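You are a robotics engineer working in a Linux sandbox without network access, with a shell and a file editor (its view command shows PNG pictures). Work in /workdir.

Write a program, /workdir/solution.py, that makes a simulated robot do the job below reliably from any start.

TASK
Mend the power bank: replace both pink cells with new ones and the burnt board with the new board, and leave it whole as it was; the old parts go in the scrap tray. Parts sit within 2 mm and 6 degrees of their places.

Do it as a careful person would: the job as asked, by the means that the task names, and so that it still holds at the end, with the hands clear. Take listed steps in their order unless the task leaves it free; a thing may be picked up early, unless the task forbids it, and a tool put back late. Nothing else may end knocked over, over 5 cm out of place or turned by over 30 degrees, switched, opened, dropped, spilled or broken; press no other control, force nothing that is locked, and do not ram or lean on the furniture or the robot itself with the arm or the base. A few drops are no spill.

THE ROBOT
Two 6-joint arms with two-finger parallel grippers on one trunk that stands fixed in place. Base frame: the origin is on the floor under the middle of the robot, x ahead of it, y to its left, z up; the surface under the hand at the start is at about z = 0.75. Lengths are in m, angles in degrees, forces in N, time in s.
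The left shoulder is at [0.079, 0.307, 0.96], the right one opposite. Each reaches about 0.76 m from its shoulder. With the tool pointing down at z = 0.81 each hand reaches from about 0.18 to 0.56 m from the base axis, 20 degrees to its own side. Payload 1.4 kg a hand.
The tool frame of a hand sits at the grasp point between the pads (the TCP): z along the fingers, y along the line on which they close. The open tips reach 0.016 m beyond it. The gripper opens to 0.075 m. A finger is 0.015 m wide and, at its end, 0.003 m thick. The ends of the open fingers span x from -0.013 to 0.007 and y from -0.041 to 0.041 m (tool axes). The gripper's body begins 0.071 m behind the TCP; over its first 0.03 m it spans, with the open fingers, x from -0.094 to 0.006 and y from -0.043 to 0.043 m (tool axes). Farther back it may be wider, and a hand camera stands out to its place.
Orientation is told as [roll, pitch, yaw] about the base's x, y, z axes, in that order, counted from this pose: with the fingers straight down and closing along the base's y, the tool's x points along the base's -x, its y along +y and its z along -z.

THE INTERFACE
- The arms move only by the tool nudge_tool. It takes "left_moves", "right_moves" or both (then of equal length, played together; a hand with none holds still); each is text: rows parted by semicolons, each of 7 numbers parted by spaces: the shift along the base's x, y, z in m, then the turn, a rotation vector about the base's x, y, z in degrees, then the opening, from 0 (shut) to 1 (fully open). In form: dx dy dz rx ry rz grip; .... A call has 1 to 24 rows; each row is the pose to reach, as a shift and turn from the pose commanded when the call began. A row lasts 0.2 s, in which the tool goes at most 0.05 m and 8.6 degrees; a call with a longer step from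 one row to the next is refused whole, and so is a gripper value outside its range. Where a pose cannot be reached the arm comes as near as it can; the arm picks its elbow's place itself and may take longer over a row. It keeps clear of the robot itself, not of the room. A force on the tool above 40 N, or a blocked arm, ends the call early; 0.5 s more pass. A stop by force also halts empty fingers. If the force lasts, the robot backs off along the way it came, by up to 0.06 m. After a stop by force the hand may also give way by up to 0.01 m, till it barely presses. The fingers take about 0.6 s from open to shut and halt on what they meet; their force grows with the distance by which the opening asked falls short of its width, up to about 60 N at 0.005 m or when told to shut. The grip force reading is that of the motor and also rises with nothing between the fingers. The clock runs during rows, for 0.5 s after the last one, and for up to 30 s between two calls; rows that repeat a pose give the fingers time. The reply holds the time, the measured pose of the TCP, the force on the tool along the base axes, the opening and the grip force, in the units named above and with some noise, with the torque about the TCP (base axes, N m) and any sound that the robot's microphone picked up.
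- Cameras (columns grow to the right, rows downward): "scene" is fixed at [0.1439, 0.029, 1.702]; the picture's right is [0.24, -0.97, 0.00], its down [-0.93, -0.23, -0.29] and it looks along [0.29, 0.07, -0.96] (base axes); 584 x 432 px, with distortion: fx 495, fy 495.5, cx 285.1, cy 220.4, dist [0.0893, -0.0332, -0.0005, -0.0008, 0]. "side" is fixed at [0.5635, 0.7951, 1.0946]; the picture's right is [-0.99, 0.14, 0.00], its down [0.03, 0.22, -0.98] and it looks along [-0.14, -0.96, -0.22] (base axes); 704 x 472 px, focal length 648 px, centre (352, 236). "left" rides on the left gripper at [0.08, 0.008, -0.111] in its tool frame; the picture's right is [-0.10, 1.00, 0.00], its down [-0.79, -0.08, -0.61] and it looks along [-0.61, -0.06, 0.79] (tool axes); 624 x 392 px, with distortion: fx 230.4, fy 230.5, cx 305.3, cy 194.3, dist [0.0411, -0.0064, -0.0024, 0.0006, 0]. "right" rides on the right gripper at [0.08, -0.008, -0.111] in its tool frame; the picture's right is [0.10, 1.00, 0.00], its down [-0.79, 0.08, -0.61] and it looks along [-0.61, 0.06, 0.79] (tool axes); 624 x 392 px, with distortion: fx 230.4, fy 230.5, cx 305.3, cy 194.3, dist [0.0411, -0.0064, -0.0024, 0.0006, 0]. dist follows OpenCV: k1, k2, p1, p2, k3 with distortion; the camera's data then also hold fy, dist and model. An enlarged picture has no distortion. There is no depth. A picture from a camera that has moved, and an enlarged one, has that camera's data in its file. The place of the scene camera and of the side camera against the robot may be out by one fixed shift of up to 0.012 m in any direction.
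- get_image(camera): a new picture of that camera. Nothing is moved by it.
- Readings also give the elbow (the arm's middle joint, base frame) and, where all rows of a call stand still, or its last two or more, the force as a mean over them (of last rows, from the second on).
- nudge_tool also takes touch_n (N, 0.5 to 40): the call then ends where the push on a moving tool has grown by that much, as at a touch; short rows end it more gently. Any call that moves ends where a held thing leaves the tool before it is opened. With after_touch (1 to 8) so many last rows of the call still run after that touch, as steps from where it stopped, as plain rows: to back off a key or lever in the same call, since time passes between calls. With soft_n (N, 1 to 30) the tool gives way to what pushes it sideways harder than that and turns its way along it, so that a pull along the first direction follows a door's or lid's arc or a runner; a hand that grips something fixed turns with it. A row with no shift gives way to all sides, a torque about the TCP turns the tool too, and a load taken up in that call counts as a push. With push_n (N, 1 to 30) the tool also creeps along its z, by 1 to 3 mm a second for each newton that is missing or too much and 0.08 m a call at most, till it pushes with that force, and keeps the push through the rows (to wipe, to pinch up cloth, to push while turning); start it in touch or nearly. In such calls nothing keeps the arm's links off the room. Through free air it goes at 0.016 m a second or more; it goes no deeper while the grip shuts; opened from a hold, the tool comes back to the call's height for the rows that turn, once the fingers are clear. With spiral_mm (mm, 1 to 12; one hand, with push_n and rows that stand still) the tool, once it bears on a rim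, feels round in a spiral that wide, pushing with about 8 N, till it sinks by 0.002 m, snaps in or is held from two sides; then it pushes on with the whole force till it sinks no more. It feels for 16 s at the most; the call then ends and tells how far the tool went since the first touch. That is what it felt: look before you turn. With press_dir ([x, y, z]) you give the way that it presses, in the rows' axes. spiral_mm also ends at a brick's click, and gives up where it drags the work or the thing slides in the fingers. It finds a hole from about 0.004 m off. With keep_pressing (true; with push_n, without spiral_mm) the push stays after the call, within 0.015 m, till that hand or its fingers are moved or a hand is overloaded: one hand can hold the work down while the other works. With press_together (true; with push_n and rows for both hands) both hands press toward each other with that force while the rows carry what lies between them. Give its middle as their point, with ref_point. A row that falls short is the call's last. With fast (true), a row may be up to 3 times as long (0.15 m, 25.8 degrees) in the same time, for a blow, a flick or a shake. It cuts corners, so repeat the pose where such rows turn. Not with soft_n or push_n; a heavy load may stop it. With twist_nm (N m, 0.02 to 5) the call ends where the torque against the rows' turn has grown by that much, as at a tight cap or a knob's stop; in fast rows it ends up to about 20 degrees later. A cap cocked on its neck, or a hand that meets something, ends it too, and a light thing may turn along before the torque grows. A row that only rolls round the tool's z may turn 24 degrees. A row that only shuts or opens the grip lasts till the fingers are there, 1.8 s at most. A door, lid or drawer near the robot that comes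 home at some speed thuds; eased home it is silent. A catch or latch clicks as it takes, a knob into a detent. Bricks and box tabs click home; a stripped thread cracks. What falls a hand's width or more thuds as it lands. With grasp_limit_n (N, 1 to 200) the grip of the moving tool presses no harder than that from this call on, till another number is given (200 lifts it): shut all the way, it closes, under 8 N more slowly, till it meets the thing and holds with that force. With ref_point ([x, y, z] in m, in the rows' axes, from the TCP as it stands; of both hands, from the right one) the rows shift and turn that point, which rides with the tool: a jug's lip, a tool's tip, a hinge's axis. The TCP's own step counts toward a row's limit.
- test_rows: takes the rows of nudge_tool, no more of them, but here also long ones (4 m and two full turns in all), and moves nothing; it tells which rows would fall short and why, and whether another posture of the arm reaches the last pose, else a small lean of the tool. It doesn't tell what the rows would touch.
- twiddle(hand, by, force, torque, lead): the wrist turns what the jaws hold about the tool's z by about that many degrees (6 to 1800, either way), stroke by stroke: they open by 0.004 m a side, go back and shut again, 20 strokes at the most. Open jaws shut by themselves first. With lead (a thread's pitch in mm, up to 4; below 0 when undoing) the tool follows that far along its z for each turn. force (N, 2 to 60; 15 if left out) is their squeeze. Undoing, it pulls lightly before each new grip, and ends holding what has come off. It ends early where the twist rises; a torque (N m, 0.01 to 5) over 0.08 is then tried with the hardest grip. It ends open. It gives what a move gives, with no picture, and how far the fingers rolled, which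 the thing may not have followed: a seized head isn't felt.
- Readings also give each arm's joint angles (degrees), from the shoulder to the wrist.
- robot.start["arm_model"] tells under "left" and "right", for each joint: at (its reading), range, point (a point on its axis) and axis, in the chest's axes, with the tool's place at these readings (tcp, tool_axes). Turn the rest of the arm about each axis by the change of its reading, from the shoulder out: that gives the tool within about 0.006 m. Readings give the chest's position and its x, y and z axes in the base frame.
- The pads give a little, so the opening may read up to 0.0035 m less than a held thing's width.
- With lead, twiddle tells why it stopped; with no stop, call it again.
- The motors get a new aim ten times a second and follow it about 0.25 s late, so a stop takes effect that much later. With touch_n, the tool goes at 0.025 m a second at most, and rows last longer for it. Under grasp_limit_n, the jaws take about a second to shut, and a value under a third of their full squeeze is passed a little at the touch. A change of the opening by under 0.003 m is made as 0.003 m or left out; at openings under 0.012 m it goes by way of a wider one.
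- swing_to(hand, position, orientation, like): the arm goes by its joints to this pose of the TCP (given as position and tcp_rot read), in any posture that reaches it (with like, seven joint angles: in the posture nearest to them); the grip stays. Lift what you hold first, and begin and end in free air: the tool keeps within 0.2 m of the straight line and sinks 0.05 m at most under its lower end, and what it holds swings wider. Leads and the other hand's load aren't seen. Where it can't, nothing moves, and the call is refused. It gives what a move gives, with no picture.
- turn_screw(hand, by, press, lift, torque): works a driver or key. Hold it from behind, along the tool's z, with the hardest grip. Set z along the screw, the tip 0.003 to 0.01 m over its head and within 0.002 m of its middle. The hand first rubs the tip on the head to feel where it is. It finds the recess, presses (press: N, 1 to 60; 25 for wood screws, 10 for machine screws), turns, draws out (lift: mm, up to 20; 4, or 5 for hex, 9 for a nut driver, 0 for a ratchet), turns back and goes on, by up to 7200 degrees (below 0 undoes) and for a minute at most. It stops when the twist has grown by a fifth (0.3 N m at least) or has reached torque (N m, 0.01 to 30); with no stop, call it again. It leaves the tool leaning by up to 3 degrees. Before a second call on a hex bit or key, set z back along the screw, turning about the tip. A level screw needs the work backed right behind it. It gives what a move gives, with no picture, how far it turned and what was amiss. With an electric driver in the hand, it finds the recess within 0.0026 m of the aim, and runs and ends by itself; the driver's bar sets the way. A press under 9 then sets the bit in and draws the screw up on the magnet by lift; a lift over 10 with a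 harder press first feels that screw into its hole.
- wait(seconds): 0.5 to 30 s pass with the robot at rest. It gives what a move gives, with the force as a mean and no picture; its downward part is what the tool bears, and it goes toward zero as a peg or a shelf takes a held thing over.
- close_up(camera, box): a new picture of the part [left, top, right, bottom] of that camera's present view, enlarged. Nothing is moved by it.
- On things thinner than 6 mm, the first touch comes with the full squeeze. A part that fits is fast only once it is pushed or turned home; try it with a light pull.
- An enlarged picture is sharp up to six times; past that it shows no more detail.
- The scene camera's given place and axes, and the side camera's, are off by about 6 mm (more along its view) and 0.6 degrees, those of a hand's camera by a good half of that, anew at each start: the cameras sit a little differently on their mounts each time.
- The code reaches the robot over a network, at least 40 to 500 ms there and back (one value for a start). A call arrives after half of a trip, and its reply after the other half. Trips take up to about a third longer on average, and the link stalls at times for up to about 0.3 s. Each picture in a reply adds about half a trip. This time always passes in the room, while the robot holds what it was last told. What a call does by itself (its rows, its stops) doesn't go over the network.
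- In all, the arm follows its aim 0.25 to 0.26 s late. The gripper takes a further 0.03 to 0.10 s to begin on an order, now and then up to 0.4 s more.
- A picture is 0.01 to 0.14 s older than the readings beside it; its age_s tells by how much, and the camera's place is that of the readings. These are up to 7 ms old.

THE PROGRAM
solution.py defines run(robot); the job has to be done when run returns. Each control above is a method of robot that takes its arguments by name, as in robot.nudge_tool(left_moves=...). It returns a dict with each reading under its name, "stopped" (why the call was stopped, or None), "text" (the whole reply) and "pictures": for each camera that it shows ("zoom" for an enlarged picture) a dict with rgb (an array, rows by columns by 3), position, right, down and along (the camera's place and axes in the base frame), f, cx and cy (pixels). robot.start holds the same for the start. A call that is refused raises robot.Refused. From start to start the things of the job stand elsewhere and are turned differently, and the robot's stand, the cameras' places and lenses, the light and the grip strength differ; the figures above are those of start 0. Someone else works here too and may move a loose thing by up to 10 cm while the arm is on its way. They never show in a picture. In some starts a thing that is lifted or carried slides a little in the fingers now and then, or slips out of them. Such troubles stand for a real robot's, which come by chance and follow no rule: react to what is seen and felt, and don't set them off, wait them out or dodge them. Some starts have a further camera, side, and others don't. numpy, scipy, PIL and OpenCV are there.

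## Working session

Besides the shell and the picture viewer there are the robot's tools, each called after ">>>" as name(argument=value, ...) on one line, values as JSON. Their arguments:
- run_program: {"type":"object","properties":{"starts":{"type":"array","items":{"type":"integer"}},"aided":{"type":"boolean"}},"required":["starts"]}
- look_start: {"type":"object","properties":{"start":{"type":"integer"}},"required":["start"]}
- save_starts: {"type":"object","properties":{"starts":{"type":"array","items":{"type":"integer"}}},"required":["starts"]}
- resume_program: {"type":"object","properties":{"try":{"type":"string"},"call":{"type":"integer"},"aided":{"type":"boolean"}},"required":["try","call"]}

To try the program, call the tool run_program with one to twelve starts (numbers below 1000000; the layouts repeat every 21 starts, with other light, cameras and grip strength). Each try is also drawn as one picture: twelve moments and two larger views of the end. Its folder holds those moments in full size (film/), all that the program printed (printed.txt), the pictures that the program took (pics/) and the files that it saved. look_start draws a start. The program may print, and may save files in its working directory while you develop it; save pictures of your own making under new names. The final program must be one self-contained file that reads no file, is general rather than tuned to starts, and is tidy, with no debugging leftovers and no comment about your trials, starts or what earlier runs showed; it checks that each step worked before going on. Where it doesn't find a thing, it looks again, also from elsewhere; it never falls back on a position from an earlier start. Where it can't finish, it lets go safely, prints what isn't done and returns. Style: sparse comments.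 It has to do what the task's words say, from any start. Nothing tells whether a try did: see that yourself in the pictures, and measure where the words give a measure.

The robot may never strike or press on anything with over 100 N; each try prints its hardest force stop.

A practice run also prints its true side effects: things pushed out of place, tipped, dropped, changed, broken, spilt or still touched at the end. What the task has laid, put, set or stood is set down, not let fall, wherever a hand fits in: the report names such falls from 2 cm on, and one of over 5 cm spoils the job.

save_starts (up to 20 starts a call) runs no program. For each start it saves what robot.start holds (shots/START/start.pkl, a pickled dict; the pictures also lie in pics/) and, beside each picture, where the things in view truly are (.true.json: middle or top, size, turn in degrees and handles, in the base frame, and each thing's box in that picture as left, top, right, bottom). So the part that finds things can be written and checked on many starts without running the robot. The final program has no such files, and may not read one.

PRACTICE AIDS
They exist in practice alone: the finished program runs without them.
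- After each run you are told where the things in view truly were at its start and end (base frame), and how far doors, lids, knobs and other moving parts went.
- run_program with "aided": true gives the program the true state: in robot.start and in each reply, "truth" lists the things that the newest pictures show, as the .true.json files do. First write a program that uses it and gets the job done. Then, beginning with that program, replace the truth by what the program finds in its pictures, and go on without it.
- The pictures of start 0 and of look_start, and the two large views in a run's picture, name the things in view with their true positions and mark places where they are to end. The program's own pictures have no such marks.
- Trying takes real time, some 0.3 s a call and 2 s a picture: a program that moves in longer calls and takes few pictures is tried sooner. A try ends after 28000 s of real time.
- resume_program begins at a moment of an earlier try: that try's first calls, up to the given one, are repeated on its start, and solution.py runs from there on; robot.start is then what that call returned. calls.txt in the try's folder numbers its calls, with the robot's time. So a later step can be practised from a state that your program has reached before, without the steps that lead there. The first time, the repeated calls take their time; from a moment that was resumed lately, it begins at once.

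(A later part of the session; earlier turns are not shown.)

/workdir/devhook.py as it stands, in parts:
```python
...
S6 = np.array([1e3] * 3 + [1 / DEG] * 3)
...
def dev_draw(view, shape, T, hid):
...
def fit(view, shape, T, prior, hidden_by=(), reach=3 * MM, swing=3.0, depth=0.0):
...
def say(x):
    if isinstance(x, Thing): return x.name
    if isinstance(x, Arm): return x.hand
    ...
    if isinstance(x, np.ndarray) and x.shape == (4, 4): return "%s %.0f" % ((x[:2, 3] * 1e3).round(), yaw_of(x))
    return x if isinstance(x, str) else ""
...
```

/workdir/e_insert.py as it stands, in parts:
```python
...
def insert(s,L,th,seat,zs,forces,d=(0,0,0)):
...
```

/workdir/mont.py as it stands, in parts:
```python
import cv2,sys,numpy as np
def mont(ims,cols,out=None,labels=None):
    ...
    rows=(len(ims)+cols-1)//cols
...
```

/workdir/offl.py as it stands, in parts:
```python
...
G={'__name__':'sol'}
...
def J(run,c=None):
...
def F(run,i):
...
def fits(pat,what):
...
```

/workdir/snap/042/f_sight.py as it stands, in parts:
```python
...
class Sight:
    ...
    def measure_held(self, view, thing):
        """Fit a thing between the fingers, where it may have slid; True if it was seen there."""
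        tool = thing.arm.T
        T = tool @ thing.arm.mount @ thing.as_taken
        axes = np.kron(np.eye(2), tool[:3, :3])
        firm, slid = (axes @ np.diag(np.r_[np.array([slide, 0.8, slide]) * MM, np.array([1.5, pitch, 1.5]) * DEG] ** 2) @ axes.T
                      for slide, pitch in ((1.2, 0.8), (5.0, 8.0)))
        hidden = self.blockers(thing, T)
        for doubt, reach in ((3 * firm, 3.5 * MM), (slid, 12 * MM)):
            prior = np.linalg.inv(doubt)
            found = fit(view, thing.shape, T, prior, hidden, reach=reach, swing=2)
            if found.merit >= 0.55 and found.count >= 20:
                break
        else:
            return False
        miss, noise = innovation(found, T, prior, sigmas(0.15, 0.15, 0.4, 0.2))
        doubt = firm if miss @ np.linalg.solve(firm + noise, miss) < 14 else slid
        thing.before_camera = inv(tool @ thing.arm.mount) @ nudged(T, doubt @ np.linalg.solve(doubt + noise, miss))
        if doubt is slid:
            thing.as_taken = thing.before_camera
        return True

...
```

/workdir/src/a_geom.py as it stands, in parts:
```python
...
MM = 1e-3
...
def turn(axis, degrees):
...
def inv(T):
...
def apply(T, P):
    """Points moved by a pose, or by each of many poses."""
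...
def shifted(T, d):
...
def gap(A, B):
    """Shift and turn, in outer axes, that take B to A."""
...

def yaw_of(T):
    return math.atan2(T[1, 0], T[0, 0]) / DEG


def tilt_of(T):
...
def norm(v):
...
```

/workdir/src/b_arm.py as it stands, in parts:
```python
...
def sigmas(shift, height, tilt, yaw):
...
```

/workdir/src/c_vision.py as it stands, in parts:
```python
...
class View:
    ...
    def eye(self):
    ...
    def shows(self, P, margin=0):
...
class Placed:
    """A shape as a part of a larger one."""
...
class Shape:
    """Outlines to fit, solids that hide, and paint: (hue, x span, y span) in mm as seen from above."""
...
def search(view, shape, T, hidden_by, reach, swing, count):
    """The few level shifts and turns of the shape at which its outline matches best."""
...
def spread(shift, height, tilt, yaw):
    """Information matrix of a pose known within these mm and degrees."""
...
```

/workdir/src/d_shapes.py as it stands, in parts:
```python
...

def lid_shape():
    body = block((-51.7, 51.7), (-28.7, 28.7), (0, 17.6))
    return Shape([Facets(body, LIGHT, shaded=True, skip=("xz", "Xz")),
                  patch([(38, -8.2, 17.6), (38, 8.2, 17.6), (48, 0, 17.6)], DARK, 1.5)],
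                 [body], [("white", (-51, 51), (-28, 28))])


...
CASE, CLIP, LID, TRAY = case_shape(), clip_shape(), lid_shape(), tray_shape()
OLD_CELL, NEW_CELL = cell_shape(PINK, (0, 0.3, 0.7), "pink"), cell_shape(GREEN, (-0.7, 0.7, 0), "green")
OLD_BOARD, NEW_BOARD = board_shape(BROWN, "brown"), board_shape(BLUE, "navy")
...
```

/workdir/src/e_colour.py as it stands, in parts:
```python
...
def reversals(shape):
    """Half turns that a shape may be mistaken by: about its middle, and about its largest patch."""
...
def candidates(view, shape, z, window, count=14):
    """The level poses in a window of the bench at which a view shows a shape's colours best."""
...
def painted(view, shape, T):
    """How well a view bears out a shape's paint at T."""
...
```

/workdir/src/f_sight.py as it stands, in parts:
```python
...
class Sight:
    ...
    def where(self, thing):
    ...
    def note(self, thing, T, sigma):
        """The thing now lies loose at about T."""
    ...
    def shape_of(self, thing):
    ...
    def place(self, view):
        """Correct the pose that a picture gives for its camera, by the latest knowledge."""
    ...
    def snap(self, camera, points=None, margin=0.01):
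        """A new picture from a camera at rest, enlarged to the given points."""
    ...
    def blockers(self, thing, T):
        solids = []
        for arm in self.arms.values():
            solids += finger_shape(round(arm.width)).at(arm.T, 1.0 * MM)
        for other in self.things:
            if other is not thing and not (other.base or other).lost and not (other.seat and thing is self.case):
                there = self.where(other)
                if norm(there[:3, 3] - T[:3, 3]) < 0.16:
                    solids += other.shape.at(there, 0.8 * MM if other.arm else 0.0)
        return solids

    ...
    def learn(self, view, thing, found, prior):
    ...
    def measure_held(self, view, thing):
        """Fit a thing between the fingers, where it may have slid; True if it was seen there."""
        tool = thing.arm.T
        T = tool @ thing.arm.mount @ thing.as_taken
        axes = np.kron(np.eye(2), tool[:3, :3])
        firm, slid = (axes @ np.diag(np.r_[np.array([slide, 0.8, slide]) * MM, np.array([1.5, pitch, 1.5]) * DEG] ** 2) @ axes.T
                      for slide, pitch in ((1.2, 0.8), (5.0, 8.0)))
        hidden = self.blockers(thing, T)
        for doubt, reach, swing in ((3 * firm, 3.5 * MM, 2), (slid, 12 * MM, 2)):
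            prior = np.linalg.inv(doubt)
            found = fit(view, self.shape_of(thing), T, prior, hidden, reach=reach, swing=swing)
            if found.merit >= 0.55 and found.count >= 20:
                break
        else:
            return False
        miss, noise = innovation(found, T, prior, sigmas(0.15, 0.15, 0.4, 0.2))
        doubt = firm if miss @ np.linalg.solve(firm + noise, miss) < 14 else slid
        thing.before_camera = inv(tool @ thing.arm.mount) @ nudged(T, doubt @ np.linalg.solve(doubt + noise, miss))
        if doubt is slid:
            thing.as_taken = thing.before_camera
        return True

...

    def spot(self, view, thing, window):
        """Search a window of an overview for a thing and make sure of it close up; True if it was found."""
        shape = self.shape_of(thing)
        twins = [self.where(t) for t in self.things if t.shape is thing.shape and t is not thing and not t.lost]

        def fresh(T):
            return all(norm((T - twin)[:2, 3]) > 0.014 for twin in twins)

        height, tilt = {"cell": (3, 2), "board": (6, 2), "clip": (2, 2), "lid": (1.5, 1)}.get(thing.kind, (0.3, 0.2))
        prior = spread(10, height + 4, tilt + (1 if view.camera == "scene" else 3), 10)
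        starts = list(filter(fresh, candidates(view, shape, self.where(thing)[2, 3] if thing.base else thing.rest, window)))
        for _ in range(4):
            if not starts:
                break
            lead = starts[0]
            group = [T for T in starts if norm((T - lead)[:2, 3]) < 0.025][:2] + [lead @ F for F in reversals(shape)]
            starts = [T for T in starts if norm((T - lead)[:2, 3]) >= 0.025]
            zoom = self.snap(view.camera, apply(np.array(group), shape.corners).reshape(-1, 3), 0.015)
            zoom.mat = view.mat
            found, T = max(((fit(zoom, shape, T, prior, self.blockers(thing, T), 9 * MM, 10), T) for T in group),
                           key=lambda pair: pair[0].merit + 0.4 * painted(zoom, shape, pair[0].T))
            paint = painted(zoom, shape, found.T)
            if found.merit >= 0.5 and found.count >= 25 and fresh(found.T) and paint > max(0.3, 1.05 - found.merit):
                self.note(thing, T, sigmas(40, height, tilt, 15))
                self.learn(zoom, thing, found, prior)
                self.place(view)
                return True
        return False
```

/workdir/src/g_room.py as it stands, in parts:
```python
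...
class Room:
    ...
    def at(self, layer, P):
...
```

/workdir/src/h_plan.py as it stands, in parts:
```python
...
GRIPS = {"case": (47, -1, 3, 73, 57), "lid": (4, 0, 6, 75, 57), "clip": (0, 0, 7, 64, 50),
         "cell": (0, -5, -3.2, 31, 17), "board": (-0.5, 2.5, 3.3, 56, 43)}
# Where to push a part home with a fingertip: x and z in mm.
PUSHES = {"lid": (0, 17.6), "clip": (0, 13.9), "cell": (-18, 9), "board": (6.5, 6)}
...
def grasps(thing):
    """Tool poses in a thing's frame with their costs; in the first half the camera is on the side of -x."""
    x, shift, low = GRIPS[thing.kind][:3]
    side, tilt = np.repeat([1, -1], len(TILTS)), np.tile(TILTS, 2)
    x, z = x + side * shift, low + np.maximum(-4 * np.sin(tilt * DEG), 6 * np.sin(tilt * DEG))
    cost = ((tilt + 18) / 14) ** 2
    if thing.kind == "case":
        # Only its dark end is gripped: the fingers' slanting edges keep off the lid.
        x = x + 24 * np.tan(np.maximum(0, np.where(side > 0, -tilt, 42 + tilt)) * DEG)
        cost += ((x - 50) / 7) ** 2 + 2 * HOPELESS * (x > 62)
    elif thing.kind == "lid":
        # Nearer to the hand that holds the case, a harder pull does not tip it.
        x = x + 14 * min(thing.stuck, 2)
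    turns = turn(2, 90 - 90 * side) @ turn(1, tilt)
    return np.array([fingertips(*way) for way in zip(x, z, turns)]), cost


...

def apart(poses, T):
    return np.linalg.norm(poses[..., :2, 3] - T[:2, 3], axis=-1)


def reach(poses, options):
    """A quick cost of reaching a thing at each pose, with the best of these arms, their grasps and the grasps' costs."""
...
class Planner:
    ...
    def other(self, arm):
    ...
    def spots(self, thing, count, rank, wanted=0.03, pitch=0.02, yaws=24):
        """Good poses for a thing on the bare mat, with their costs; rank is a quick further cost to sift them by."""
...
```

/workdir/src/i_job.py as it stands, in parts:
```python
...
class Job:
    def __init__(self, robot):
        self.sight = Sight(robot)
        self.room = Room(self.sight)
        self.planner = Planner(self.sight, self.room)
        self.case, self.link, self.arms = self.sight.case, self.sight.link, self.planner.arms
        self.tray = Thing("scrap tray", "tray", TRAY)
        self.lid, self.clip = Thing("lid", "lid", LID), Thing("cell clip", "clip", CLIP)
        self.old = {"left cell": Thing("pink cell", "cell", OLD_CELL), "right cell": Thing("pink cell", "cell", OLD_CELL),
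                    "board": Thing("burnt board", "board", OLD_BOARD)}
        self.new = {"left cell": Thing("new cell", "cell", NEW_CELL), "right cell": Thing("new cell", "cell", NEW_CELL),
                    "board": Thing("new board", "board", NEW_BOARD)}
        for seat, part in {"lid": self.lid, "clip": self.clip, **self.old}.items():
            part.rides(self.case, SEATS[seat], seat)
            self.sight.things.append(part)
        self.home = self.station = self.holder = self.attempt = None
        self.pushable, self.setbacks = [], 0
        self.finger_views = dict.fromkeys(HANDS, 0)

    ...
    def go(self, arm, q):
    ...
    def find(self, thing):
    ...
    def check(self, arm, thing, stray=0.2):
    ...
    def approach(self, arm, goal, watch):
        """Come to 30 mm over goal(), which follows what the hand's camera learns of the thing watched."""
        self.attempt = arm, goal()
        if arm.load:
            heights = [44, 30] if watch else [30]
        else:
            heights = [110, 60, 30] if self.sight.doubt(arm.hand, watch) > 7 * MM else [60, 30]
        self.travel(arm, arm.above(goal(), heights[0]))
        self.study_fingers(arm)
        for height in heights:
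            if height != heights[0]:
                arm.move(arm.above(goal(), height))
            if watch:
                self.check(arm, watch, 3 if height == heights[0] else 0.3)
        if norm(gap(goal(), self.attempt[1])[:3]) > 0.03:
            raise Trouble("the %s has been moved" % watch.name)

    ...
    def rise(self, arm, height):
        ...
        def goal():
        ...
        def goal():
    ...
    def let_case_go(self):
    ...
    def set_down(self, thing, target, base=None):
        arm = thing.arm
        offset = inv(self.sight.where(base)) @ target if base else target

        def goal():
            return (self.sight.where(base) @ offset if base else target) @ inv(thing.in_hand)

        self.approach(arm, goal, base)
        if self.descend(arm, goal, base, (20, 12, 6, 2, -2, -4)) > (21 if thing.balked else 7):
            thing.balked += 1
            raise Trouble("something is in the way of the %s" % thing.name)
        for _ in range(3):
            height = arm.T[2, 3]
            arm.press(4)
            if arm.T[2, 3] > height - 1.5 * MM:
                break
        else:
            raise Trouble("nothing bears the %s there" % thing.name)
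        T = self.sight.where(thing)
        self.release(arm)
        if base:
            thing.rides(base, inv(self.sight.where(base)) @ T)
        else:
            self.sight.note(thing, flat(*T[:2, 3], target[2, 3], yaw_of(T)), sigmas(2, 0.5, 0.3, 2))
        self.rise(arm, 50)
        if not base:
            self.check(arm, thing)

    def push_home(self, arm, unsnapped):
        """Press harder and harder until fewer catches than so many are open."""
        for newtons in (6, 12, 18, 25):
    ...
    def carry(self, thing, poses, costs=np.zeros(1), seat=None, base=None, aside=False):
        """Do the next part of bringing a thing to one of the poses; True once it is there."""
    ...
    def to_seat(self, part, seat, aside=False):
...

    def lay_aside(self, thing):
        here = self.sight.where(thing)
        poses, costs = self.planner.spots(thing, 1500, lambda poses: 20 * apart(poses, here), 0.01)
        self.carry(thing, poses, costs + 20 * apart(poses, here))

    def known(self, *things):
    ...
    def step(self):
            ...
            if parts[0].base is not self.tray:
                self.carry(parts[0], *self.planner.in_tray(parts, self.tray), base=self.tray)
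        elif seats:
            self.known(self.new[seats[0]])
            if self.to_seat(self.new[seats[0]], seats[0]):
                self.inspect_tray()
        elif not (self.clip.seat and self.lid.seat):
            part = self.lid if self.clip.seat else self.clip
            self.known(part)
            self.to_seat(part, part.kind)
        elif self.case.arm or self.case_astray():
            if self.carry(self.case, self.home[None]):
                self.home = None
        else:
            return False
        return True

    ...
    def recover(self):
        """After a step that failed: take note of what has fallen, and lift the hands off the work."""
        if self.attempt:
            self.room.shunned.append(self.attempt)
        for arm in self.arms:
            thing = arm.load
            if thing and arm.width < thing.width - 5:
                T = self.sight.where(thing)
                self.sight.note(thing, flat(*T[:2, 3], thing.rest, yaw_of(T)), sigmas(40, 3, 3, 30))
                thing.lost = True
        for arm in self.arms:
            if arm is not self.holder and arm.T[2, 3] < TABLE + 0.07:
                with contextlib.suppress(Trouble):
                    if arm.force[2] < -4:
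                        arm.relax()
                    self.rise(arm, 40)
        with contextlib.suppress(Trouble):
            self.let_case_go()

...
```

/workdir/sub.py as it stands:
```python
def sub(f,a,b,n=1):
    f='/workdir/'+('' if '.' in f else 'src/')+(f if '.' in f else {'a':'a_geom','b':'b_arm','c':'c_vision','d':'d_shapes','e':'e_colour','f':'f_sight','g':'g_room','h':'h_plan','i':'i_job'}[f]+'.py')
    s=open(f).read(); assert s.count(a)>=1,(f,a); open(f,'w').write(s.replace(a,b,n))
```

```bash
cd /workdir; grep -v "^    wait" runs/047_start78/log.txt | awk '/^SET_DOWN c215/{p=1} /^PULL_OUT c286/{p=0} p' | cut -c1-150 | head -60; grep -v "^    wait" runs/047_start78/log.txt | awk '/c490/{p=1} p' | head -30 | cut -c1-130; ls runs/047_start78/film runs/047_start78/pics | head -30
```

```text
SET_DOWN c215 pink cell [ 336. -112.] -90 scrap tray
  way left cost 0.0 top 70
    f66 l held:pink cell 0.65 48 [-0.5 0.2 -0.4 0.8 -0. -0.2]
    f67 l m:scrap tray 0.86 123 [ 0.8 -7.1 0.5 0.3 0.2 0.6]
    f68 l held:pink cell 0.69 48 [-0.5 -2.1 -0.5 1.8 -0. -0.4]
    f69 l m:scrap tray 0.82 114 [-0.2 -0.4 0.1 0.2 0.3 -0.2]
  down [ 1.4 1.1 2.2 0.1 -0.6 -0. ] q [ 52. 45. 91. 18. 70. -31.] F [ 0.4 -1.7 -2.9]
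  press 4 z 15.4 -> z 15.1 over 23
  grip 27 -> 26.7
PICK_UP c230 new cell [left cost 0.0 A tilt -18 roll 0/0 last [373.  30.] -90]
  way left cost 0.0 top 83
    f70 l m:new cell 0.00 0 [-0. 0. -0. 0. 0. 0.]
    f71 l m:new cell 0.00 0 [-16.9 -10.6 -1.8 0.2 0.3 -6.2]
  !! c232 the new cell is not to be seen
RECOVER c232
FIND c232 new cell
    f72 l spot:new cell 0.77 53 [ 0.7 0.1 2.1 0.3 -0.2 1.1]
    f73 l spot:new cell 0.54 45 [ 0.9 1. 1.8 1. -0.5 1.4]
    f74 l spot:new cell 0.54 45 [-3.1 -7. 1.8 1. -0.6 1.5]
PICK_UP c236 new cell [left cost 1.6 A tilt -18 roll 0/-15 last [373.  30.] -90]
  way left cost 0.0 top 84
    f75 l m:new cell 0.79 87 [ 1.3 2.7 -1.3 0.1 -0.5 -0.3]
    f76 l m:new cell 0.79 87 [-0.3 0.4 -1.5 0.1 -0.4 0.1]
    f77 l m:new cell 0.77 87 [-0.8 -0.9 -0.6 -0.5 -0.6 -0. ]
    f78 l m:new cell 0.76 86 [-0.6 -0.5 -0.8 -0. -0.4 0. ]
  down [ 0. -0. -0.3 -0.2 0.1 -0. ] q [ 32. 55. 70. 51. 106. 79.] F [ 0.1 0.1 -0.7]
  grip 0 -> 16.8
    f79 l held:new cell 0.87 59 [ 0.3 0.1 -0.7 0.5 -0.5 -0.8]
PUT_IN c254 new cell left cell
  way left cost 0.0 top 70
    f80 l held:new cell 0.85 57 [-0.9 -0.6 -1.2 -0.6 0. -0.6]
    f81 l m:power bank 0.90 428 [-0.8 -0.2 1. 0.4 -0.2 -0. ]
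    f82 l held:new cell 0.87 58 [-1.1 -0.9 -1.4 -1. 0. -0.7]
    f83 l m:power bank 0.88 412 [ 0.1 0.4 0.5 0.3 -0.1 0. ]
    f84 l held:new cell 0.86 57 [-0.7 -0.9 -1.9 -1. 0. -0.5]
    f85 l m:power bank 0.86 389 [ 0.6 -0. 0.6 -0.2 -0.3 0.1]
    f86 l held:new cell 0.85 57 [-0.4 -0.3 -1.2 -0.7 0. -0.6]
    f87 l m:power bank 0.85 376 [-0.3 -0.1 -0.1 -0. -0.1 0. ]
  down [ 0.3 0.7 4. 0.1 -0. 0.1] q [ 39. 37. 101. 31. 75. -47.] F [ 0.8 -1.5 -5.7]
  press 6 [ 0.3 0.7 4. 0.1 -0. 0.1] -> [ 0.4 -0.1 1.2 0.1 0.1 -0.1] over 19
  >> c273 nudge_tool  heard: snap
  press 12 [ 0.4 -0.1 1.2 0.1 0.1 -0.1] -> [-0.4 -0.2 -2.1 0.2 0.3 -0.2] over 39
  grip 27 -> 26.7
    f88 l m:power bank 0.84 457 [ 1. 0.1 -0.1 0.2 0.2 0.1]
    f89 l m:power bank 0.87 519 [ 0.3 -0.1 0.6 0.4 0.1 -0.1]
   TRUE [-0. -0.  0.] yaw 0 tilt 71
INSPECT_TRAY c282
  way left cost 0.0 top 370
    f90 s spot:pink cell 0.70 79 [3.7 3.4 9. 0.8 0.3 0.1]
    f91 s spot:pink cell 0.58 68 [ 3.9 -5.8 10. 1.6 -0. -0.1]
    f92 s spot:pink cell 0.58 68 [ 3.9 4.2 9.9 1.6 -0. -0.1]
  booked pink cell True [-1. 19. 16.] err [1.7 2.4]
PICK_UP c490 cell clip [left cost 0.0 A tilt -18 roll 0/0 last [357.  32.] -90]
  way left cost 0.0 top 361
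    f166 l m:cell clip 0.03 4 [-10.3 -7.2 -0.3 -0. 0.1 2.5]
    f167 l m:cell clip 0.14 18 [-17.6 -24.4 0.4 -0.1 0.4 31.1]
  !! c493 the cell clip is not to be seen
RECOVER c493
FIND c493 cell clip
    f168 l spot:cell clip 0.44 55 [ 3.1 -0.6 0.8 1.4 1.2 3.2]
    f169 l spot:cell clip 0.44 56 [ 3.1 -0.6 0.8 1.4 1.2 3.2]
    f170 l spot:cell clip 0.44 56 [ 3.1 -0.6 0.8 1.4 1.2 3.2]
  way left cost 0.0 top 370
    f171 s spot:cell clip 0.53 68 [ 1.1 2.6 8. -0.9 6.1 2.9]
    f172 s spot:cell clip 0.53 67 [ 1. 0.7 7.3 -0.2 6.1 2.8]
    f173 s spot:cell clip 0.53 68 [ 1.1 2.6 8.2 -0.9 6.1 2.9]
    f174 l spot:cell clip 0.45 59 [ 6.3 -5.9 0.9 0.5 2.3 -7.1]
    f175 l spot:cell clip 0.45 59 [ 6.3 -5.9 0.9 0.5 2.3 -7.1]
    f176 l spot:cell clip 0.45 59 [ 6.3 -5.9 0.9 0.5 2.3 -7.1]
    f177 r spot:cell clip 0.45 60 [ 4.9 3. 1.2 -0.1 2.3 2.7]
    f178 r spot:cell clip 0.45 60 [ 4.9 3. 1.2 -0.1 2.3 2.7]
    f179 r spot:cell clip 0.45 60 [ 4.9 3. 1.2 -0.1 2.3 2.7]
    f180 l spot:cell clip 0.47 63 [ 4.6 0.6 0.1 -3.1 1.9 1.1]
    f181 l spot:cell clip 0.47 63 [ 4.6 0.6 0.1 -3.1 1.9 1.1]
    f182 l spot:cell clip 0.47 63 [ 4.6 0.6 0.1 -3.1 1.9 1.1]
    f183 r spot:cell clip 0.48 63 [ 5.1 -0.4 2.1 1.5 2.4 3.5]
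    f184 r spot:cell clip 0.48 63 [ 5.1 -0.4 2.1 1.5 2.4 3.5]
    f185 r spot:cell clip 0.48 63 [ 5.1 -0.4 2.1 1.5 2.4 3.5]
    f186 s spot:cell clip 0.54 69 [-0.3 1.7 8.3 -0.5 6.1 2.8]
    f187 s spot:cell clip 0.54 69 [-0.3 -0.3 8.3 -0.5 6.1 2.8]
    f188 s spot:cell clip 0.54 69 [-0.3 1.7 8.3 -0.5 6.1 2.8]
    f189 l spot:cell clip 0.45 59 [ 5.6 -4.5 0.9 0.5 2.1 -7.1]
runs/047_start78/film:
00_0s.png
01_59s.png
02_113s.png
03_210s.png
04_326s.png
05_486s.png
06_680s.png
07_759s.png
08_867s.png
09_1031s.png
10_1144s.png
11_1359s.png

runs/047_start78/pics:
000_left.json
000_left.png
000_right.json
000_right.png
000_scene.json
000_scene.png
000_side.json
000_side.png
002_zoom.json
002_zoom.png
005_zoom.json
005_zoom.png
009_zoom.json
009_zoom.png
011_zoom.json
```

```bash
cd /workdir; cat fm.py; python3 fm.py 047_start78 4 0.55 72 75 76 77 78 79 167 168 2>&1 | tail -3
```

```text
import sys,cv2
from mont import mont
run=sys.argv[1]; cols=int(sys.argv[2]); sc=float(sys.argv[3]); ids=[]
for a in sys.argv[4:]:
    if '-' in a: x,y=a.split('-'); ids+=range(int(x),int(y)+1)
    else: ids.append(int(a))
ims=[cv2.imread(f'runs/{run}/f{i:04d}.jpg') for i in ids]
mont([cv2.resize(i,(int(624*sc),int(i.shape[0]*624*sc/i.shape[1])),interpolation=cv2.INTER_AREA) for i in ims if i is not None],cols,'v/a.png')
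```

View /workdir/v/a.png

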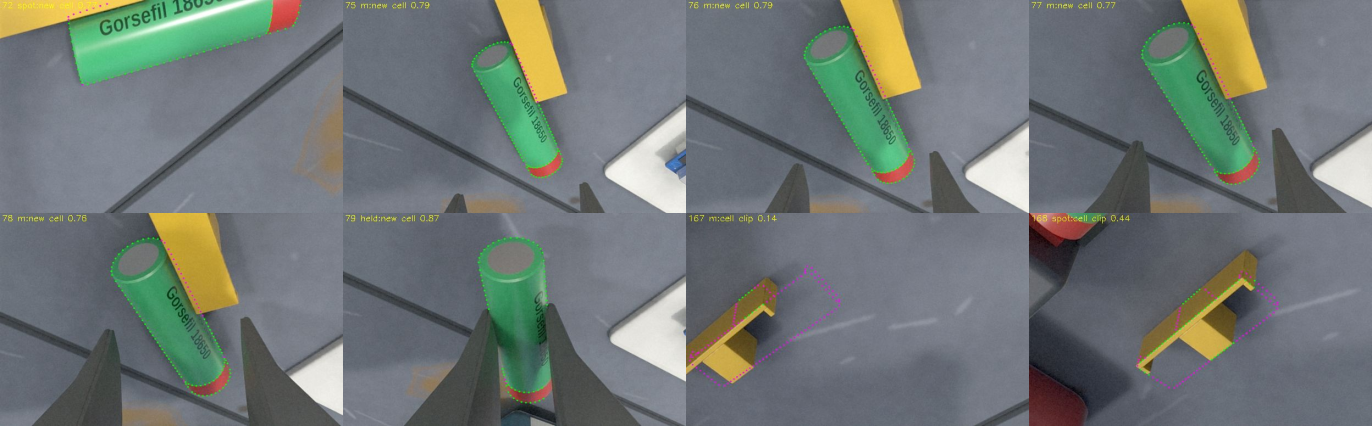

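```bash
cd /workdir; grep -v "^    wait" runs/047_start77/log.txt | grep -B9 -A8 '!!' | cut -c1-130 | head -64; python3 fm.py 047_start77 3 0.7 125 155 128 2>&1 | tail -3
```

```text
  press 4 z 2.0 -> z 1.3 over 25
  grip 52 -> 52.4
    f123 l m:burnt board 0.82 155 [-0.1 -0.1 3.9 -0.3 0.1 0.7]
PICK_UP c434 burnt board [right cost 0.6 B tilt -25 roll 0/0 last [ 347. -272.] 179]
  way left cost 0.0 top 367
  way right cost 0.0 top 359
    f124 r m:burnt board 0.77 91 [-3.3 3. -0.5 -0.7 0.2 0.5]
    f125 r m:burnt board 0.42 51 [-0.5 -0.3 -0.4 0. -0.2 0.7]
    f126 r m:burnt board 0.41 41 [-0.5 -0.3 -0.4 0.1 0.1 1.2]
  !! c443 the burnt board is not to be seen
RECOVER c443
FIND c444 burnt board
    f127 r spot:burnt board 0.43 41 [-8.3 -3.1 9.8 0.1 -0.1 -5.5]
    f128 r spot:burnt board 0.61 52 [-9.6 7.9 -4.4 0.1 -0.7 3.6]
    f129 r spot:burnt board 0.49 55 [-9. 2.7 -1.9 0.3 -0.6 -6.4]
  booked burnt board False None err [-4.6 73.7]
PICK_UP c446 burnt board [right cost 3.2 A tilt -18 roll 0/0 last [ 347. -272.] -1]
  way right cost 0.0 top 88
    f130 r m:burnt board 0.38 44 [-1.3 -5. 0.7 -0.5 0.6 1. ]
    f131 r m:burnt board 0.50 43 [-1.4 -4.8 0.4 -0.2 0.6 1. ]
  !! c448 the burnt board is not to be seen
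RECOVER c448
FIND c448 burnt board
    f132 r spot:burnt board 0.13 15 [ -6.3 -10.9 2.1 7.3 -2.2 21.5]
    f133 r spot:burnt board 0.11 32 [ 3.1 4.3 -2.4 4.4 -0.4 -5.1]
    f134 r spot:burnt board 0.22 14 [-3.9 0.7 4.3 6. -1.8 22.8]
    f135 r spot:burnt board 0.30 30 [-0.3 -3.2 -0.4 4.4 4.7 6.3]
    f136 r spot:burnt board 0.09 12 [-6.9 11.3 3. 2. 1.4 -3.7]
    f137 r spot:burnt board 0.70 55 [ -1.2 0.4 -1.8 -14.6 -4.2 3.7]
--
    f140 r m:burnt board 0.41 67 [ 0.2 -12.4 24.1 -4.9 1.3 1.1]
    f141 r m:burnt board 0.57 48 [ 0.6 -1.4 0.7 -4.4 -1.7 -0.4]
    surprise burnt board [1.7 1.7 0. 0. 0. 5.1]
    f142 r m:burnt board 0.57 58 [ -1. 3.9 -11.3 -2.6 -1.7 -0.6]
    f143 r m:burnt board 0.52 58 [ -0.7 3.7 -10.7 -3.4 1.2 0.8]
    surprise burnt board [12. 12. 0. 0. 0. 3.4]
    f144 r m:burnt board 0.36 63 [-5.7 -6.3 15.4 -1.4 -0.1 7.4]
    f145 r m:burnt board 0.47 55 [-5. -4.4 9.6 -0.7 -2.4 10.3]
  down [-0.5 -1.7 7.4 -0.5 0.3 -0.1] q [ 49. 36. 111. 36. 103. -59.] F [ 2.2 -0.9 -7.6]
  !! c464 the fingers do not get down beside the burnt board
RECOVER c464
PICK_UP c467 burnt board [right cost 1.6 A tilt -18 roll 0/0 last [ 347. -272.] -1]
  way right cost 0.0 top 79
    f146 r m:burnt board 0.38 49 [ 5.6 3. -14.9 -1.5 -1.1 -0.8]
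    f147 r m:burnt board 0.38 48 [ 5.6 2. -11.4 -3. 1.3 0.2]
  !! c469 the burnt board is not to be seen
RECOVER c469
FIND c469 burnt board
    f148 r spot:burnt board 0.87 129 [ 0.2 -1.9 0.6 1.8 -2.3 0.6]
    f149 r spot:burnt board 0.57 101 [ 0.2 -2.1 0.9 -7. -1.6 10.4]
    f150 r spot:burnt board 0.58 103 [ 0.2 -2.1 0.9 -6.8 -2.2 0.4]
  booked burnt board False None err [ 1.6 15.1]
PICK_UP c471 burnt board [right cost 6.5 B tilt -18 roll 0/0 last [ 347. -272.] 179]
  way right cost 0.0 top 86
```

View /workdir/v/a.png

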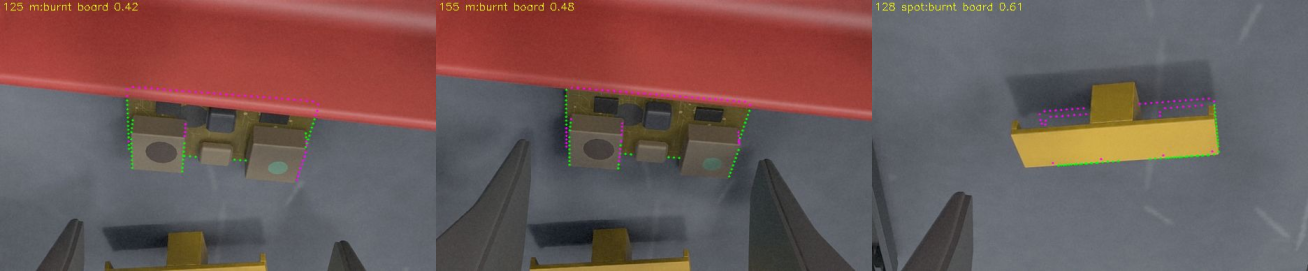

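```bash
cd /workdir; for d in runs/0[234][0-9]_start*; do [ -f $d/log.txt ] && grep -h '!!' $d/log.txt | sed 's/.*c[0-9]* //' | grep "to be seen\|moved\|slipped" | head -1 | sed "s|^|$(echo $d | sed 's/.*start//') |"; done | sort -u | sed 's/^[0-9]* //' | sort | uniq -c | sort -rn; for d in runs/04[67]_start*; do echo -n "$d: "; grep -h '!!' $d/log.txt | head -2 | cut -c5-70 | tr '\n' ';'; echo; done | grep "c[0-9]"
```

```text
      7 the new cell is not to be seen
      6 the power bank is not to be seen
      2 the lid is not to be seen
      2 the cell clip is not to be seen
      1 the scrap tray is not to be seen
      1 the power bank slipped from the fingers
      1 the pink cell slipped from the fingers
      1 the burnt board is not to be seen
runs/046_start49:  c357 the new cell is not to be seen;
runs/046_start51:  c461 something is in the way of the burnt board;
runs/046_start53:  c217 the new cell is not to be seen;
runs/046_start54:  c198 the new cell is not to be seen;
runs/046_start59:  c33 the power bank is not to be seen; c358 the fingers do not get down beside the new cell;
runs/047_start101:  c80 the right arm was stopped: out of reach;
runs/047_start63:  c630 the cell clip is not to be seen;
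runs/047_start77:  c443 the burnt board is not to be seen; c448 the burnt board is not to be seen;
runs/047_start78:  c232 the new cell is not to be seen; c493 the cell clip is not to be seen;
runs/047_start80:  c394 the right arm was stopped: out of reach; c443 something is in the way of the burnt board;
runs/047_start82:  c346 the new cell is not to be seen;
runs/047_start84:  c50 the power bank slipped from the fingers; c64 the fingers do not get down beside the power bank;
runs/047_start89:  c667 the lid is not to be seen; c669 no hand can take the lid where it has to go;
```

```bash
cd /workdir; cat > t14.py <<'E'
from offl import *
import re
for run,c in (('046_start49',357),('046_start53',217),('046_start54',198),('046_start59',33),('047_start63',630),('047_start78',232),('047_start82',346),('047_start89',667)):
    cs=sorted(int(f[-8:-4]) for f in glob.glob(f'runs/{run}/s[0-9]*.pkl'))
    if not cs: print(run,'none'); continue
    a=J(run,max(x for x in cs if x<c)); b=J(run,min(x for x in cs if x>c))
    for s,t in zip(a.sight.things,b.sight.things):
        if s.seat or s.base or s.arm: continue
        A,B=a.sight.where(s),b.sight.where(t)
        if norm((A-B)[:2,3])>0.012 or t.arm:
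            print(run,s.name,say(A),'->',say(B),'held' if t.arm else '', round(1e3*norm((A-B)[:2,3])))
E
python3 t14.py; grep -n "moved\|Someone\|someone" runs/047_start89/printed.txt runs/047_start89/calls.txt | head
```

```text
Traceback (most recent call last):
  File "/workdir/t14.py", line 6, in <module>
    a=J(run,max(x for x in cs if x<c)); b=J(run,min(x for x in cs if x>c))
                                                ~~~^^^^^^^^^^^^^^^^^^^^^^
ValueError: min() iterable argument is empty
```

```bash
cd /workdir; ls runs/046_start49 | grep -c "^s0"; for r in 046_start49 046_start53 046_start54 046_start59 047_start63 047_start78 047_start82; do ls runs/$r | grep "^s0" | tr '\n' ' ' | cut -c1-60; echo; done; cat > t14.py <<'E'
from offl import *
import re
for lg in sorted(glob.glob('runs/0[234][0-9]_start*/log.txt')):
    run=lg.split('/')[1]; lines=open(lg).read().splitlines()
    for i,l in enumerate(lines):
        m=re.search(r'!! c(\d+) the (.*) is not to be seen',l)
        if m:
            name=m[2]
            nxt=[x for x in lines[i:i+40] if 'spot:' in x][:1]
            print(run,m[1],name, [x[:90] for x in lines[max(0,i-6):i] if x[:4] in('PICK','SET_','PUT_','PULL','HOLD')][-1:])
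            break
E
python3 t14.py | tail -32
```

```text
1
s0037.pkl 

s0030.pkl 

s0026.pkl 

s0029.pkl s0033.pkl s0063.pkl s0076.pkl s0117.pkl s0130.pkl 

s0029.pkl s0052.pkl s0067.pkl s0083.pkl s0099.pkl s0141.pkl 

s0031.pkl s0053.pkl s0066.pkl s0110.pkl s0125.pkl s0165.pkl 

s0030.pkl s0049.pkl s0062.pkl s0106.pkl s0119.pkl s0161.pkl 

034_start0 555 cell clip ['PICK_UP c551 cell clip [left cost 20.6 A tilt -18 roll 0 last [ 311. -184.] -60]']
036_start0 140 power bank ['HOLD_CASE c136 right [54. -3.] -120 ']
036_start17 115 power bank []
036_start18 526 lid ['PICK_UP c522 lid [left cost 0.0 A tilt -18 roll 0 last [363.   5.] -56]']
036_start19 199 power bank ['HOLD_CASE c194 left [61.  0.] 90 ']
042_start0 229 new cell ['PICK_UP c222 new cell [right cost 1.5 A tilt -10 roll -10 last [ 306. -145.] -70]']
042_start13 291 power bank []
042_start19 334 new cell ['PICK_UP c327 new cell [left cost 4.4 A tilt -18 roll -10 last [414. -86.] -79]']
042_start5 524 scrap tray ['SET_DOWN c522 burnt board [428.  47.] 115 scrap tray']
042_start8 99 power bank []
046_start49 357 new cell ['PICK_UP c350 new cell [right cost 4.2 A tilt -10 roll 0/0 last [342. -62.] -72]']
046_start53 217 new cell ['PICK_UP c210 new cell [left cost 0.0 A tilt -18 roll 0/0 last [349. -19.] -130]']
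046_start54 198 new cell []
046_start59 33 power bank ['PICK_UP c29 power bank [left cost 4.5 A tilt -30 roll 0/0 last [400. 130.] 40]']
047_start63 630 cell clip ['PICK_UP c623 cell clip [right cost 0.0 A tilt -18 roll 0/0 last [ 444. -158.] 111]']
047_start77 443 burnt board []
047_start78 232 new cell ['PICK_UP c230 new cell [left cost 0.0 A tilt -18 roll 0/0 last [373.  30.] -90]']
047_start82 346 new cell ['PICK_UP c341 new cell [left cost 2.6 A tilt -18 roll -10/-15 last [418. -84.] -82]']
047_start89 667 lid ['PICK_UP c662 lid [right cost 0.4 A tilt -18 roll 0/0 last [ 434. -142.] 97]']
```

```bash
cd /workdir; cat > t14.py <<'E'
from offl import *
for run,c in (('046_start59',33),('047_start63',630),('047_start78',232),('047_start82',346),('047_start89',667)):
    cs=sorted(int(f[-8:-4]) for f in glob.glob(f'runs/{run}/s[0-9]*.pkl'))
    a=J(run,max(x for x in cs if x<=c)); 
    for s in a.sight.things:
        if s.lost:
            A=a.sight.where(s)
            f=[(r,i) for r,i,cam,w,m in fits(run,'spot:'+s.name) if m>.55]
            lines=open(f'runs/{run}/log.txt').read().split('!! c%d'%c)[1].splitlines()
            import re
            i=int(re.search(r'f(\d+) . m:',[l for l in lines if ' m:' in l][0])[1])
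            B=F(run,i)['T']; print(run,s.name,say(A),'->',say(B),round(1e3*norm((A-B)[:2,3])))
E
python3 t14.py; ls runs/046_start*/s00[2-4]?.pkl runs/047_start*/s00[2-4]?.pkl | tr '\n' ' '
```

```text
046_start59 power bank [570. 103.] -47 -> [565. 107.] -44 6
047_start78 new cell [506. -11.] -37 -> [478.  62.] 61 78
047_start82 new cell [297. 244.] -31 -> [234. 255.] -31 64
runs/046_start43/s0026.pkl runs/046_start44/s0030.pkl runs/046_start45/s0028.pkl runs/046_start46/s0028.pkl runs/046_start49/s0037.pkl runs/046_start50/s0027.pkl runs/046_start51/s0029.pkl runs/046_start52/s0032.pkl runs/046_start53/s0030.pkl runs/046_start54/s0026.pkl runs/046_start58/s0034.pkl runs/046_start59/s0029.pkl runs/046_start59/s0033.pkl runs/047_start101/s0028.pkl runs/047_start63/s0029.pkl runs/047_start68/s0031.pkl runs/047_start69/s0028.pkl runs/047_start76/s0028.pkl runs/047_start77/s0029.pkl runs/047_start78/s0031.pkl runs/047_start80/s0028.pkl runs/047_start81/s0036.pkl runs/047_start82/s0030.pkl runs/047_start82/s0049.pkl runs/047_start84/s0026.pkl runs/047_start89/s0030.pkl Traceback (most recent call last):
  File "/workdir/t14.py", line 11, in <module>
    i=int(re.search(r'f(\d+) . m:',[l for l in lines if ' m:' in l][0])[1])
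                                   ~~~~~~~~~~~~~~~~~~~~~~~~~~~~~~~~^^^
IndexError: list index out of range
```

```bash
cd /workdir; python3 - <<'E'
import cv2,glob
from mont import mont
fs=sorted(glob.glob('runs/047_start78/film/*.png'))[:8]
mont([cv2.imread(f)[120:420,120:520] for f in fs],4,'v/a.png',[f[-10:] for f in fs])
E
grep -n "^\(230\|215\|178\|232\)\b" runs/047_start78/calls.txt | cut -c1-100; grep "^AT" runs/047_start78/log.txt | head -0; python3 - <<'E'
import sys; sys.path.insert(0,'/workdir')
import os; os.chdir('/workdir')
from offl import *
for c in (31,230,254):
    j=J('047_start78',c); print(c,[(t.name,say(j.sight.where(t))) for t in j.sight.things if not t.seat])
E
```

```text
178:178 262.4 s close_up
215:215 322.0 s close_up
230:230 344.4 s nudge_tool
232:232 349.5 s close_up
31 [('power bank', '[345.  35.] -131'), ('scrap tray', '[ 358. -106.] 90'), ('new cell', '[507.  -3.] -37'), ('new cell', '[285. 277.] -120'), ('new board', '[428. 147.] -89')]
230 [('lid', '[401. 321.] -1'), ('cell clip', '[443.  39.] -31'), ('pink cell', '[ 338. -121.] -89'), ('power bank', '[357.  30.] -90'), ('scrap tray', '[ 357. -119.] 91'), ('new cell', '[506. -11.] -37'), ('new cell', '[283. 268.] -119'), ('new board', '[427. 139.] -89')]
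254 [('lid', '[401. 321.] -1'), ('cell clip', '[443.  39.] -31'), ('pink cell', '[ 338. -121.] -89'), ('power bank', '[357.  30.] -90'), ('scrap tray', '[ 357. -119.] 91'), ('new cell', '[473.  63.] 45'), ('new cell', '[283. 268.] -119'), ('new board', '[427. 139.] -89')]
```

View /workdir/v/a.png

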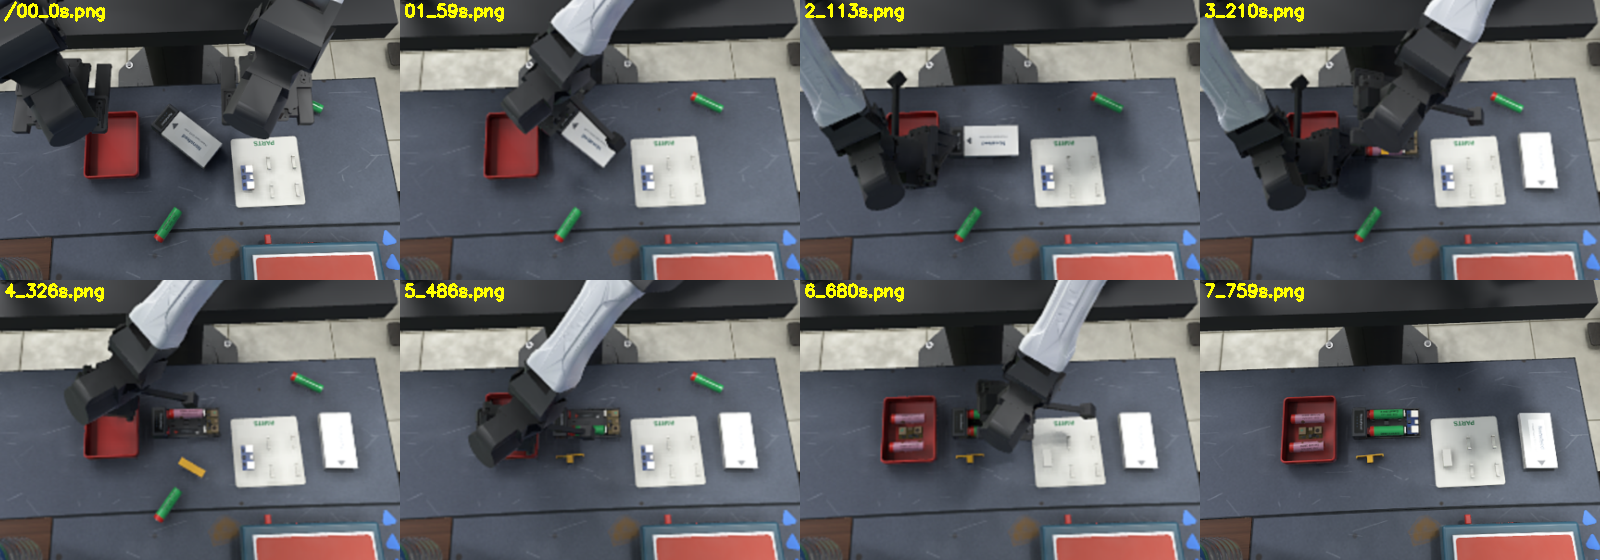

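```bash
cd /workdir; python3 - <<'E'
from sub import sub
sub('d','''def lid_shape():''','''def toppled(shape, quarters, paint):
    """A shape that has fallen over by so many quarter turns about y."""
    T = turn(1, 90 * quarters)
    corners = apply(T, shape.corners)
    T = shifted(T, (-(corners[:, 0].min() + corners[:, 0].max()) / 2, 0, -corners[:, 2].min()))
    return Shape([Placed(shape, T)], shape.at(T), paint)


def lid_shape():''')
sub('d','''OLD_CELL, NEW_CELL =''','''CLIP_ON_SIDE = toppled(CLIP, 1, [("yellow", (-7, 5), (-5, 5)), ("yellow", (5.5, 7), (-25, 25))])
CLIP_ON_BACK = toppled(CLIP, 2, [("yellow", (-6.7, 6.7), (-5, 5))])
OLD_CELL, NEW_CELL =''')
sub('f','''                    solids += other.shape.at(there, 0.8 * MM if other.arm else 0.0)''',
'''                    solids += other.shape.at(there, MM * (0.8 if other.arm else 0 if other.seat or other is self.case else 4))''')
s=open('src/f_sight.py').read()
a=s.index('    def spot(self'); 
s=s[:a]+'''    def spot(self, view, thing, window):
        """Search a window of an overview for a thing and make sure of it close up; True if it was found."""
        shapes = [CLIP, CLIP_ON_SIDE, CLIP_ON_BACK] if thing.kind == "clip" else [self.shape_of(thing)]
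        doubles = [self.where(t) for t in self.things
                   if t is not thing and not (t.lost or t.seat) and (t.shape is thing.shape or t.kind == "clip")]
        heading = self.where(thing)[:3, 0] if thing in self.things else np.zeros(3)
        height, tilt = {"cell": (3, 2), "board": (6, 2), "clip": (2, 2), "lid": (1.5, 1)}.get(thing.kind, (0.3, 0.2))
        prior = spread(10, height + 4, tilt + (1 if view.camera == "scene" else 3), 10)

        def fresh(T):
            return all(norm((T - double)[:2, 3]) > 0.014 for double in doubles)

        def trial(zoom, shape, T):
            found = fit(zoom, shape, T, prior, self.blockers(thing, T), 9 * MM, 10)
            paint = painted(zoom, shape, found.T)
            return found.merit + 0.4 * paint + 0.02 * (T[:3, 0] @ heading) + 0.08 * (shape is CLIP), found, paint, shape, T

        starts = list(filter(fresh, candidates(view, shapes[0], self.where(thing)[2, 3] if thing.base else thing.rest, window)))
        for _ in range(4):
            if not starts:
                break
            lead = starts[0]
            group = [T for T in starts if apart(T, lead) < 0.025][:2] + [lead @ F for F in reversals(shapes[0])]
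            starts = [T for T in starts if apart(T, lead) >= 0.025]
            zoom = self.snap(view.camera, apply(np.array(group), shapes[0].corners).reshape(-1, 3), 0.015)
            zoom.mat = view.mat
            _, found, paint, shape, T = max((trial(zoom, *guess) for guess in itertools.product(shapes, group)), key=lambda t: t[0])
            if (found.merit >= 0.5 and found.count >= 25 and paint > max(0.3, 1.05 - found.merit) and fresh(found.T)
                    and view.shows(apply(found.T, shape.corners), -4).all()):
                if thing.kind == "clip":
                    thing.shape = shape
                self.note(thing, T, sigmas(40, height, tilt, 15))
                self.learn(zoom, thing, found, prior)
                self.place(view)
                return True
        return False
'''
open('src/f_sight.py','w').write(s)
sub('f','''if t is not thing and not (t.lost or t.seat) and (t.shape is thing.shape or t.kind == "clip")]''','''if t is not thing and not t.lost and (t.shape is thing.shape or t.kind == "clip" and not t.seat)]''')
sub('h','''def apart(poses, T):
    return np.linalg.norm(poses[..., :2, 3] - T[:2, 3], axis=-1)


''','')
sub('a','''def yaw_of(T):''','''def apart(poses, T):
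    return np.linalg.norm(poses[..., :2, 3] - T[:2, 3], axis=-1)


def yaw_of(T):''')
sub('h','''# Where to push''','''FALLEN_GRIPS = {CLIP_ON_SIDE: (4.7, 0, 2), CLIP_ON_BACK: (0, 0, 0.8)}
# Where to push''')
sub('h','''    x, shift, low = GRIPS[thing.kind][:3]''','''    x, shift, low = FALLEN_GRIPS.get(thing.shape, GRIPS[thing.kind][:3])''')
sub('i','''        self.rise(arm, 50)
        if not base:
            self.check(arm, thing)
''','''        self.rise(arm, 50)
        if tilt_of(target) > 45:
            thing.lost = True
        elif not base:
            self.check(arm, thing)
''')
sub('i','''    def lay_aside(self, thing):
        here = self.sight.where(thing)
        poses, costs = self.planner.spots(thing, 1500, lambda poses: 20 * apart(poses, here), 0.01)
        self.carry(thing, poses, costs + 20 * apart(poses, here))
''','''    def lay_aside(self, thing, lean=0):
        """Bring a thing to bare mat nearby; leaning far enough, it drops onto its next face as it is let go."""
        here, tipped = self.sight.where(thing), turn(1, -lean)
        if lean:
            tipped[2, 3] = -apply(tipped, thing.shape.corners)[:, 2].min()
        poses, costs = self.planner.spots(thing, 1500, lambda poses: 20 * apart(poses, here), 0.03 if lean else 0.01)
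        self.carry(thing, poses @ tipped, costs + 20 * apart(poses, here))
''')
sub('i','''            self.known(part)
            self.to_seat(part, part.kind)
''','''            self.known(part)
            if part.shape in FALLEN_GRIPS:
                self.lay_aside(part, 65)
            else:
                self.to_seat(part, part.kind)
''')
sub('i','''        self.attempt = arm, goal()
''','''        self.attempt, self.watched = (arm, goal()), watch
''')
sub('i','''self.holder = self.attempt = None''','''self.holder = self.attempt = self.watched = None''')
sub('i','''            self.attempt = None
''','''            self.attempt = self.watched = None
''')
sub('i','''        with contextlib.suppress(Trouble):
            self.let_case_go()

    def work''','''        with contextlib.suppress(Trouble):
            self.let_case_go()
            if self.setbacks in (2, 4) and self.watched and not (self.watched.lost or self.watched.arm):
                self.find(self.watched)

    def work''')
sub('f','''        for doubt, reach, swing in ((3 * firm, 3.5 * MM, 2), (slid, 12 * MM, 2)):
            prior = np.linalg.inv(doubt)
            found = fit(view, self.shape_of(thing), T, prior, hidden, reach=reach, swing=swing)''','''        for doubt, reach in ((3 * firm, 3.5 * MM), (slid, 12 * MM)):
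            prior = np.linalg.inv(doubt)
            found = fit(view, self.shape_of(thing), T, prior, hidden, reach=reach, swing=2)''')
E
cat > t15.py <<'E'
from offl import *
ims=[]
for i in (168,171,174,177,180,183):
    d=F('047_start78',i); v=d['v']; out=[]
    for nm,sh in (('up',CLIP),('side',CLIP_ON_SIDE),('back',CLIP_ON_BACK)):
        rs=[G['_fit'](v,sh,d['T0']@Fl,d['prior'],d['h'],9*MM,10) for Fl in (np.eye(4),turn(2,180))]
        r=max(rs,key=lambda r:r.merit); out.append((nm,round(r.merit,2),round(float(painted(v,sh,r.T)),2),r.count))
        if nm=='side': ims.append(dev_draw(v,sh,r.T,d['h'])); print((gap(r.T,d['T0'])*S6).round(1),end=' ')
    print(i,v.camera,out)
# upright ones
for run,i,cam,w,m in list(fits('047_start*','m:cell clip'))[::9]:
    d=F(run,i); v=d['v']; out=[]
    for nm,sh in (('up',CLIP),('side',CLIP_ON_SIDE),('back',CLIP_ON_BACK)):
        r=max([G['_fit'](v,sh,d['T']@Fl,spread(10,6,5,10),d['h'],9*MM,10) for Fl in (np.eye(4),turn(2,180))],key=lambda r:r.merit); out.append((nm,round(r.merit,2)))
    print(run,i,out)
from mont import mont
mont([cv2.resize(i,(400,260)) for i in ims],3,'v/a.png')
E
python3 t15.py
```

```text
[   3.3   -0.9    0.7   -0.7    0.4 -177.2] 168 left [('up', 0.44, 0.51, 56), ('side', 0.85, 0.99, 123), ('back', 0.51, 1.0, 65)]
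[   0.8    2.3    7.3  -12.    -1.9 -176.8] 171 scene [('up', 0.53, 0.42, 68), ('side', 0.91, 0.9, 127), ('back', 0.57, 0.98, 84)]
[  6.3  -5.7   1.3   1.7  -0.5 172.8] 174 left [('up', 0.45, 0.58, 59), ('side', 0.83, 0.99, 117), ('back', 0.5, 1.0, 64)]
[   3.8    1.7    3.4   -1.    -0.6 -177.6] 177 right [('up', 0.45, 0.49, 60), ('side', 0.82, 0.99, 116), ('back', 0.56, 1.0, 74)]
[   3.5    1.8    2.3   -1.7    1.1 -176.9] 180 left [('up', 0.47, 0.42, 63), ('side', 0.82, 1.0, 118), ('back', 0.73, 1.0, 100)]
[   5.2   -0.7    2.2   -2.1   -0.3 -177.4] 183 right [('up', 0.48, 0.5, 63), ('side', 0.85, 0.99, 122), ('back', 0.56, 1.0, 83)]
047_start101 49 [('up', 0.86), ('side', 0.7), ('back', 0.22)]
047_start63 188 [('up', 0.86), ('side', 0.68), ('back', 0.52)]
047_start69 47 [('up', 0.87), ('side', 0.66), ('back', 0.45)]
047_start76 163 [('up', 0.85), ('side', 0.7), ('back', 0.51)]
047_start80 47 [('up', 0.85), ('side', 0.71), ('back', 0.51)]
047_start81 205 [('up', 0.85), ('side', 0.7), ('back', 0.52)]
047_start89 183 [('up', 0.87), ('side', 0.7), ('back', 0.47)]
```

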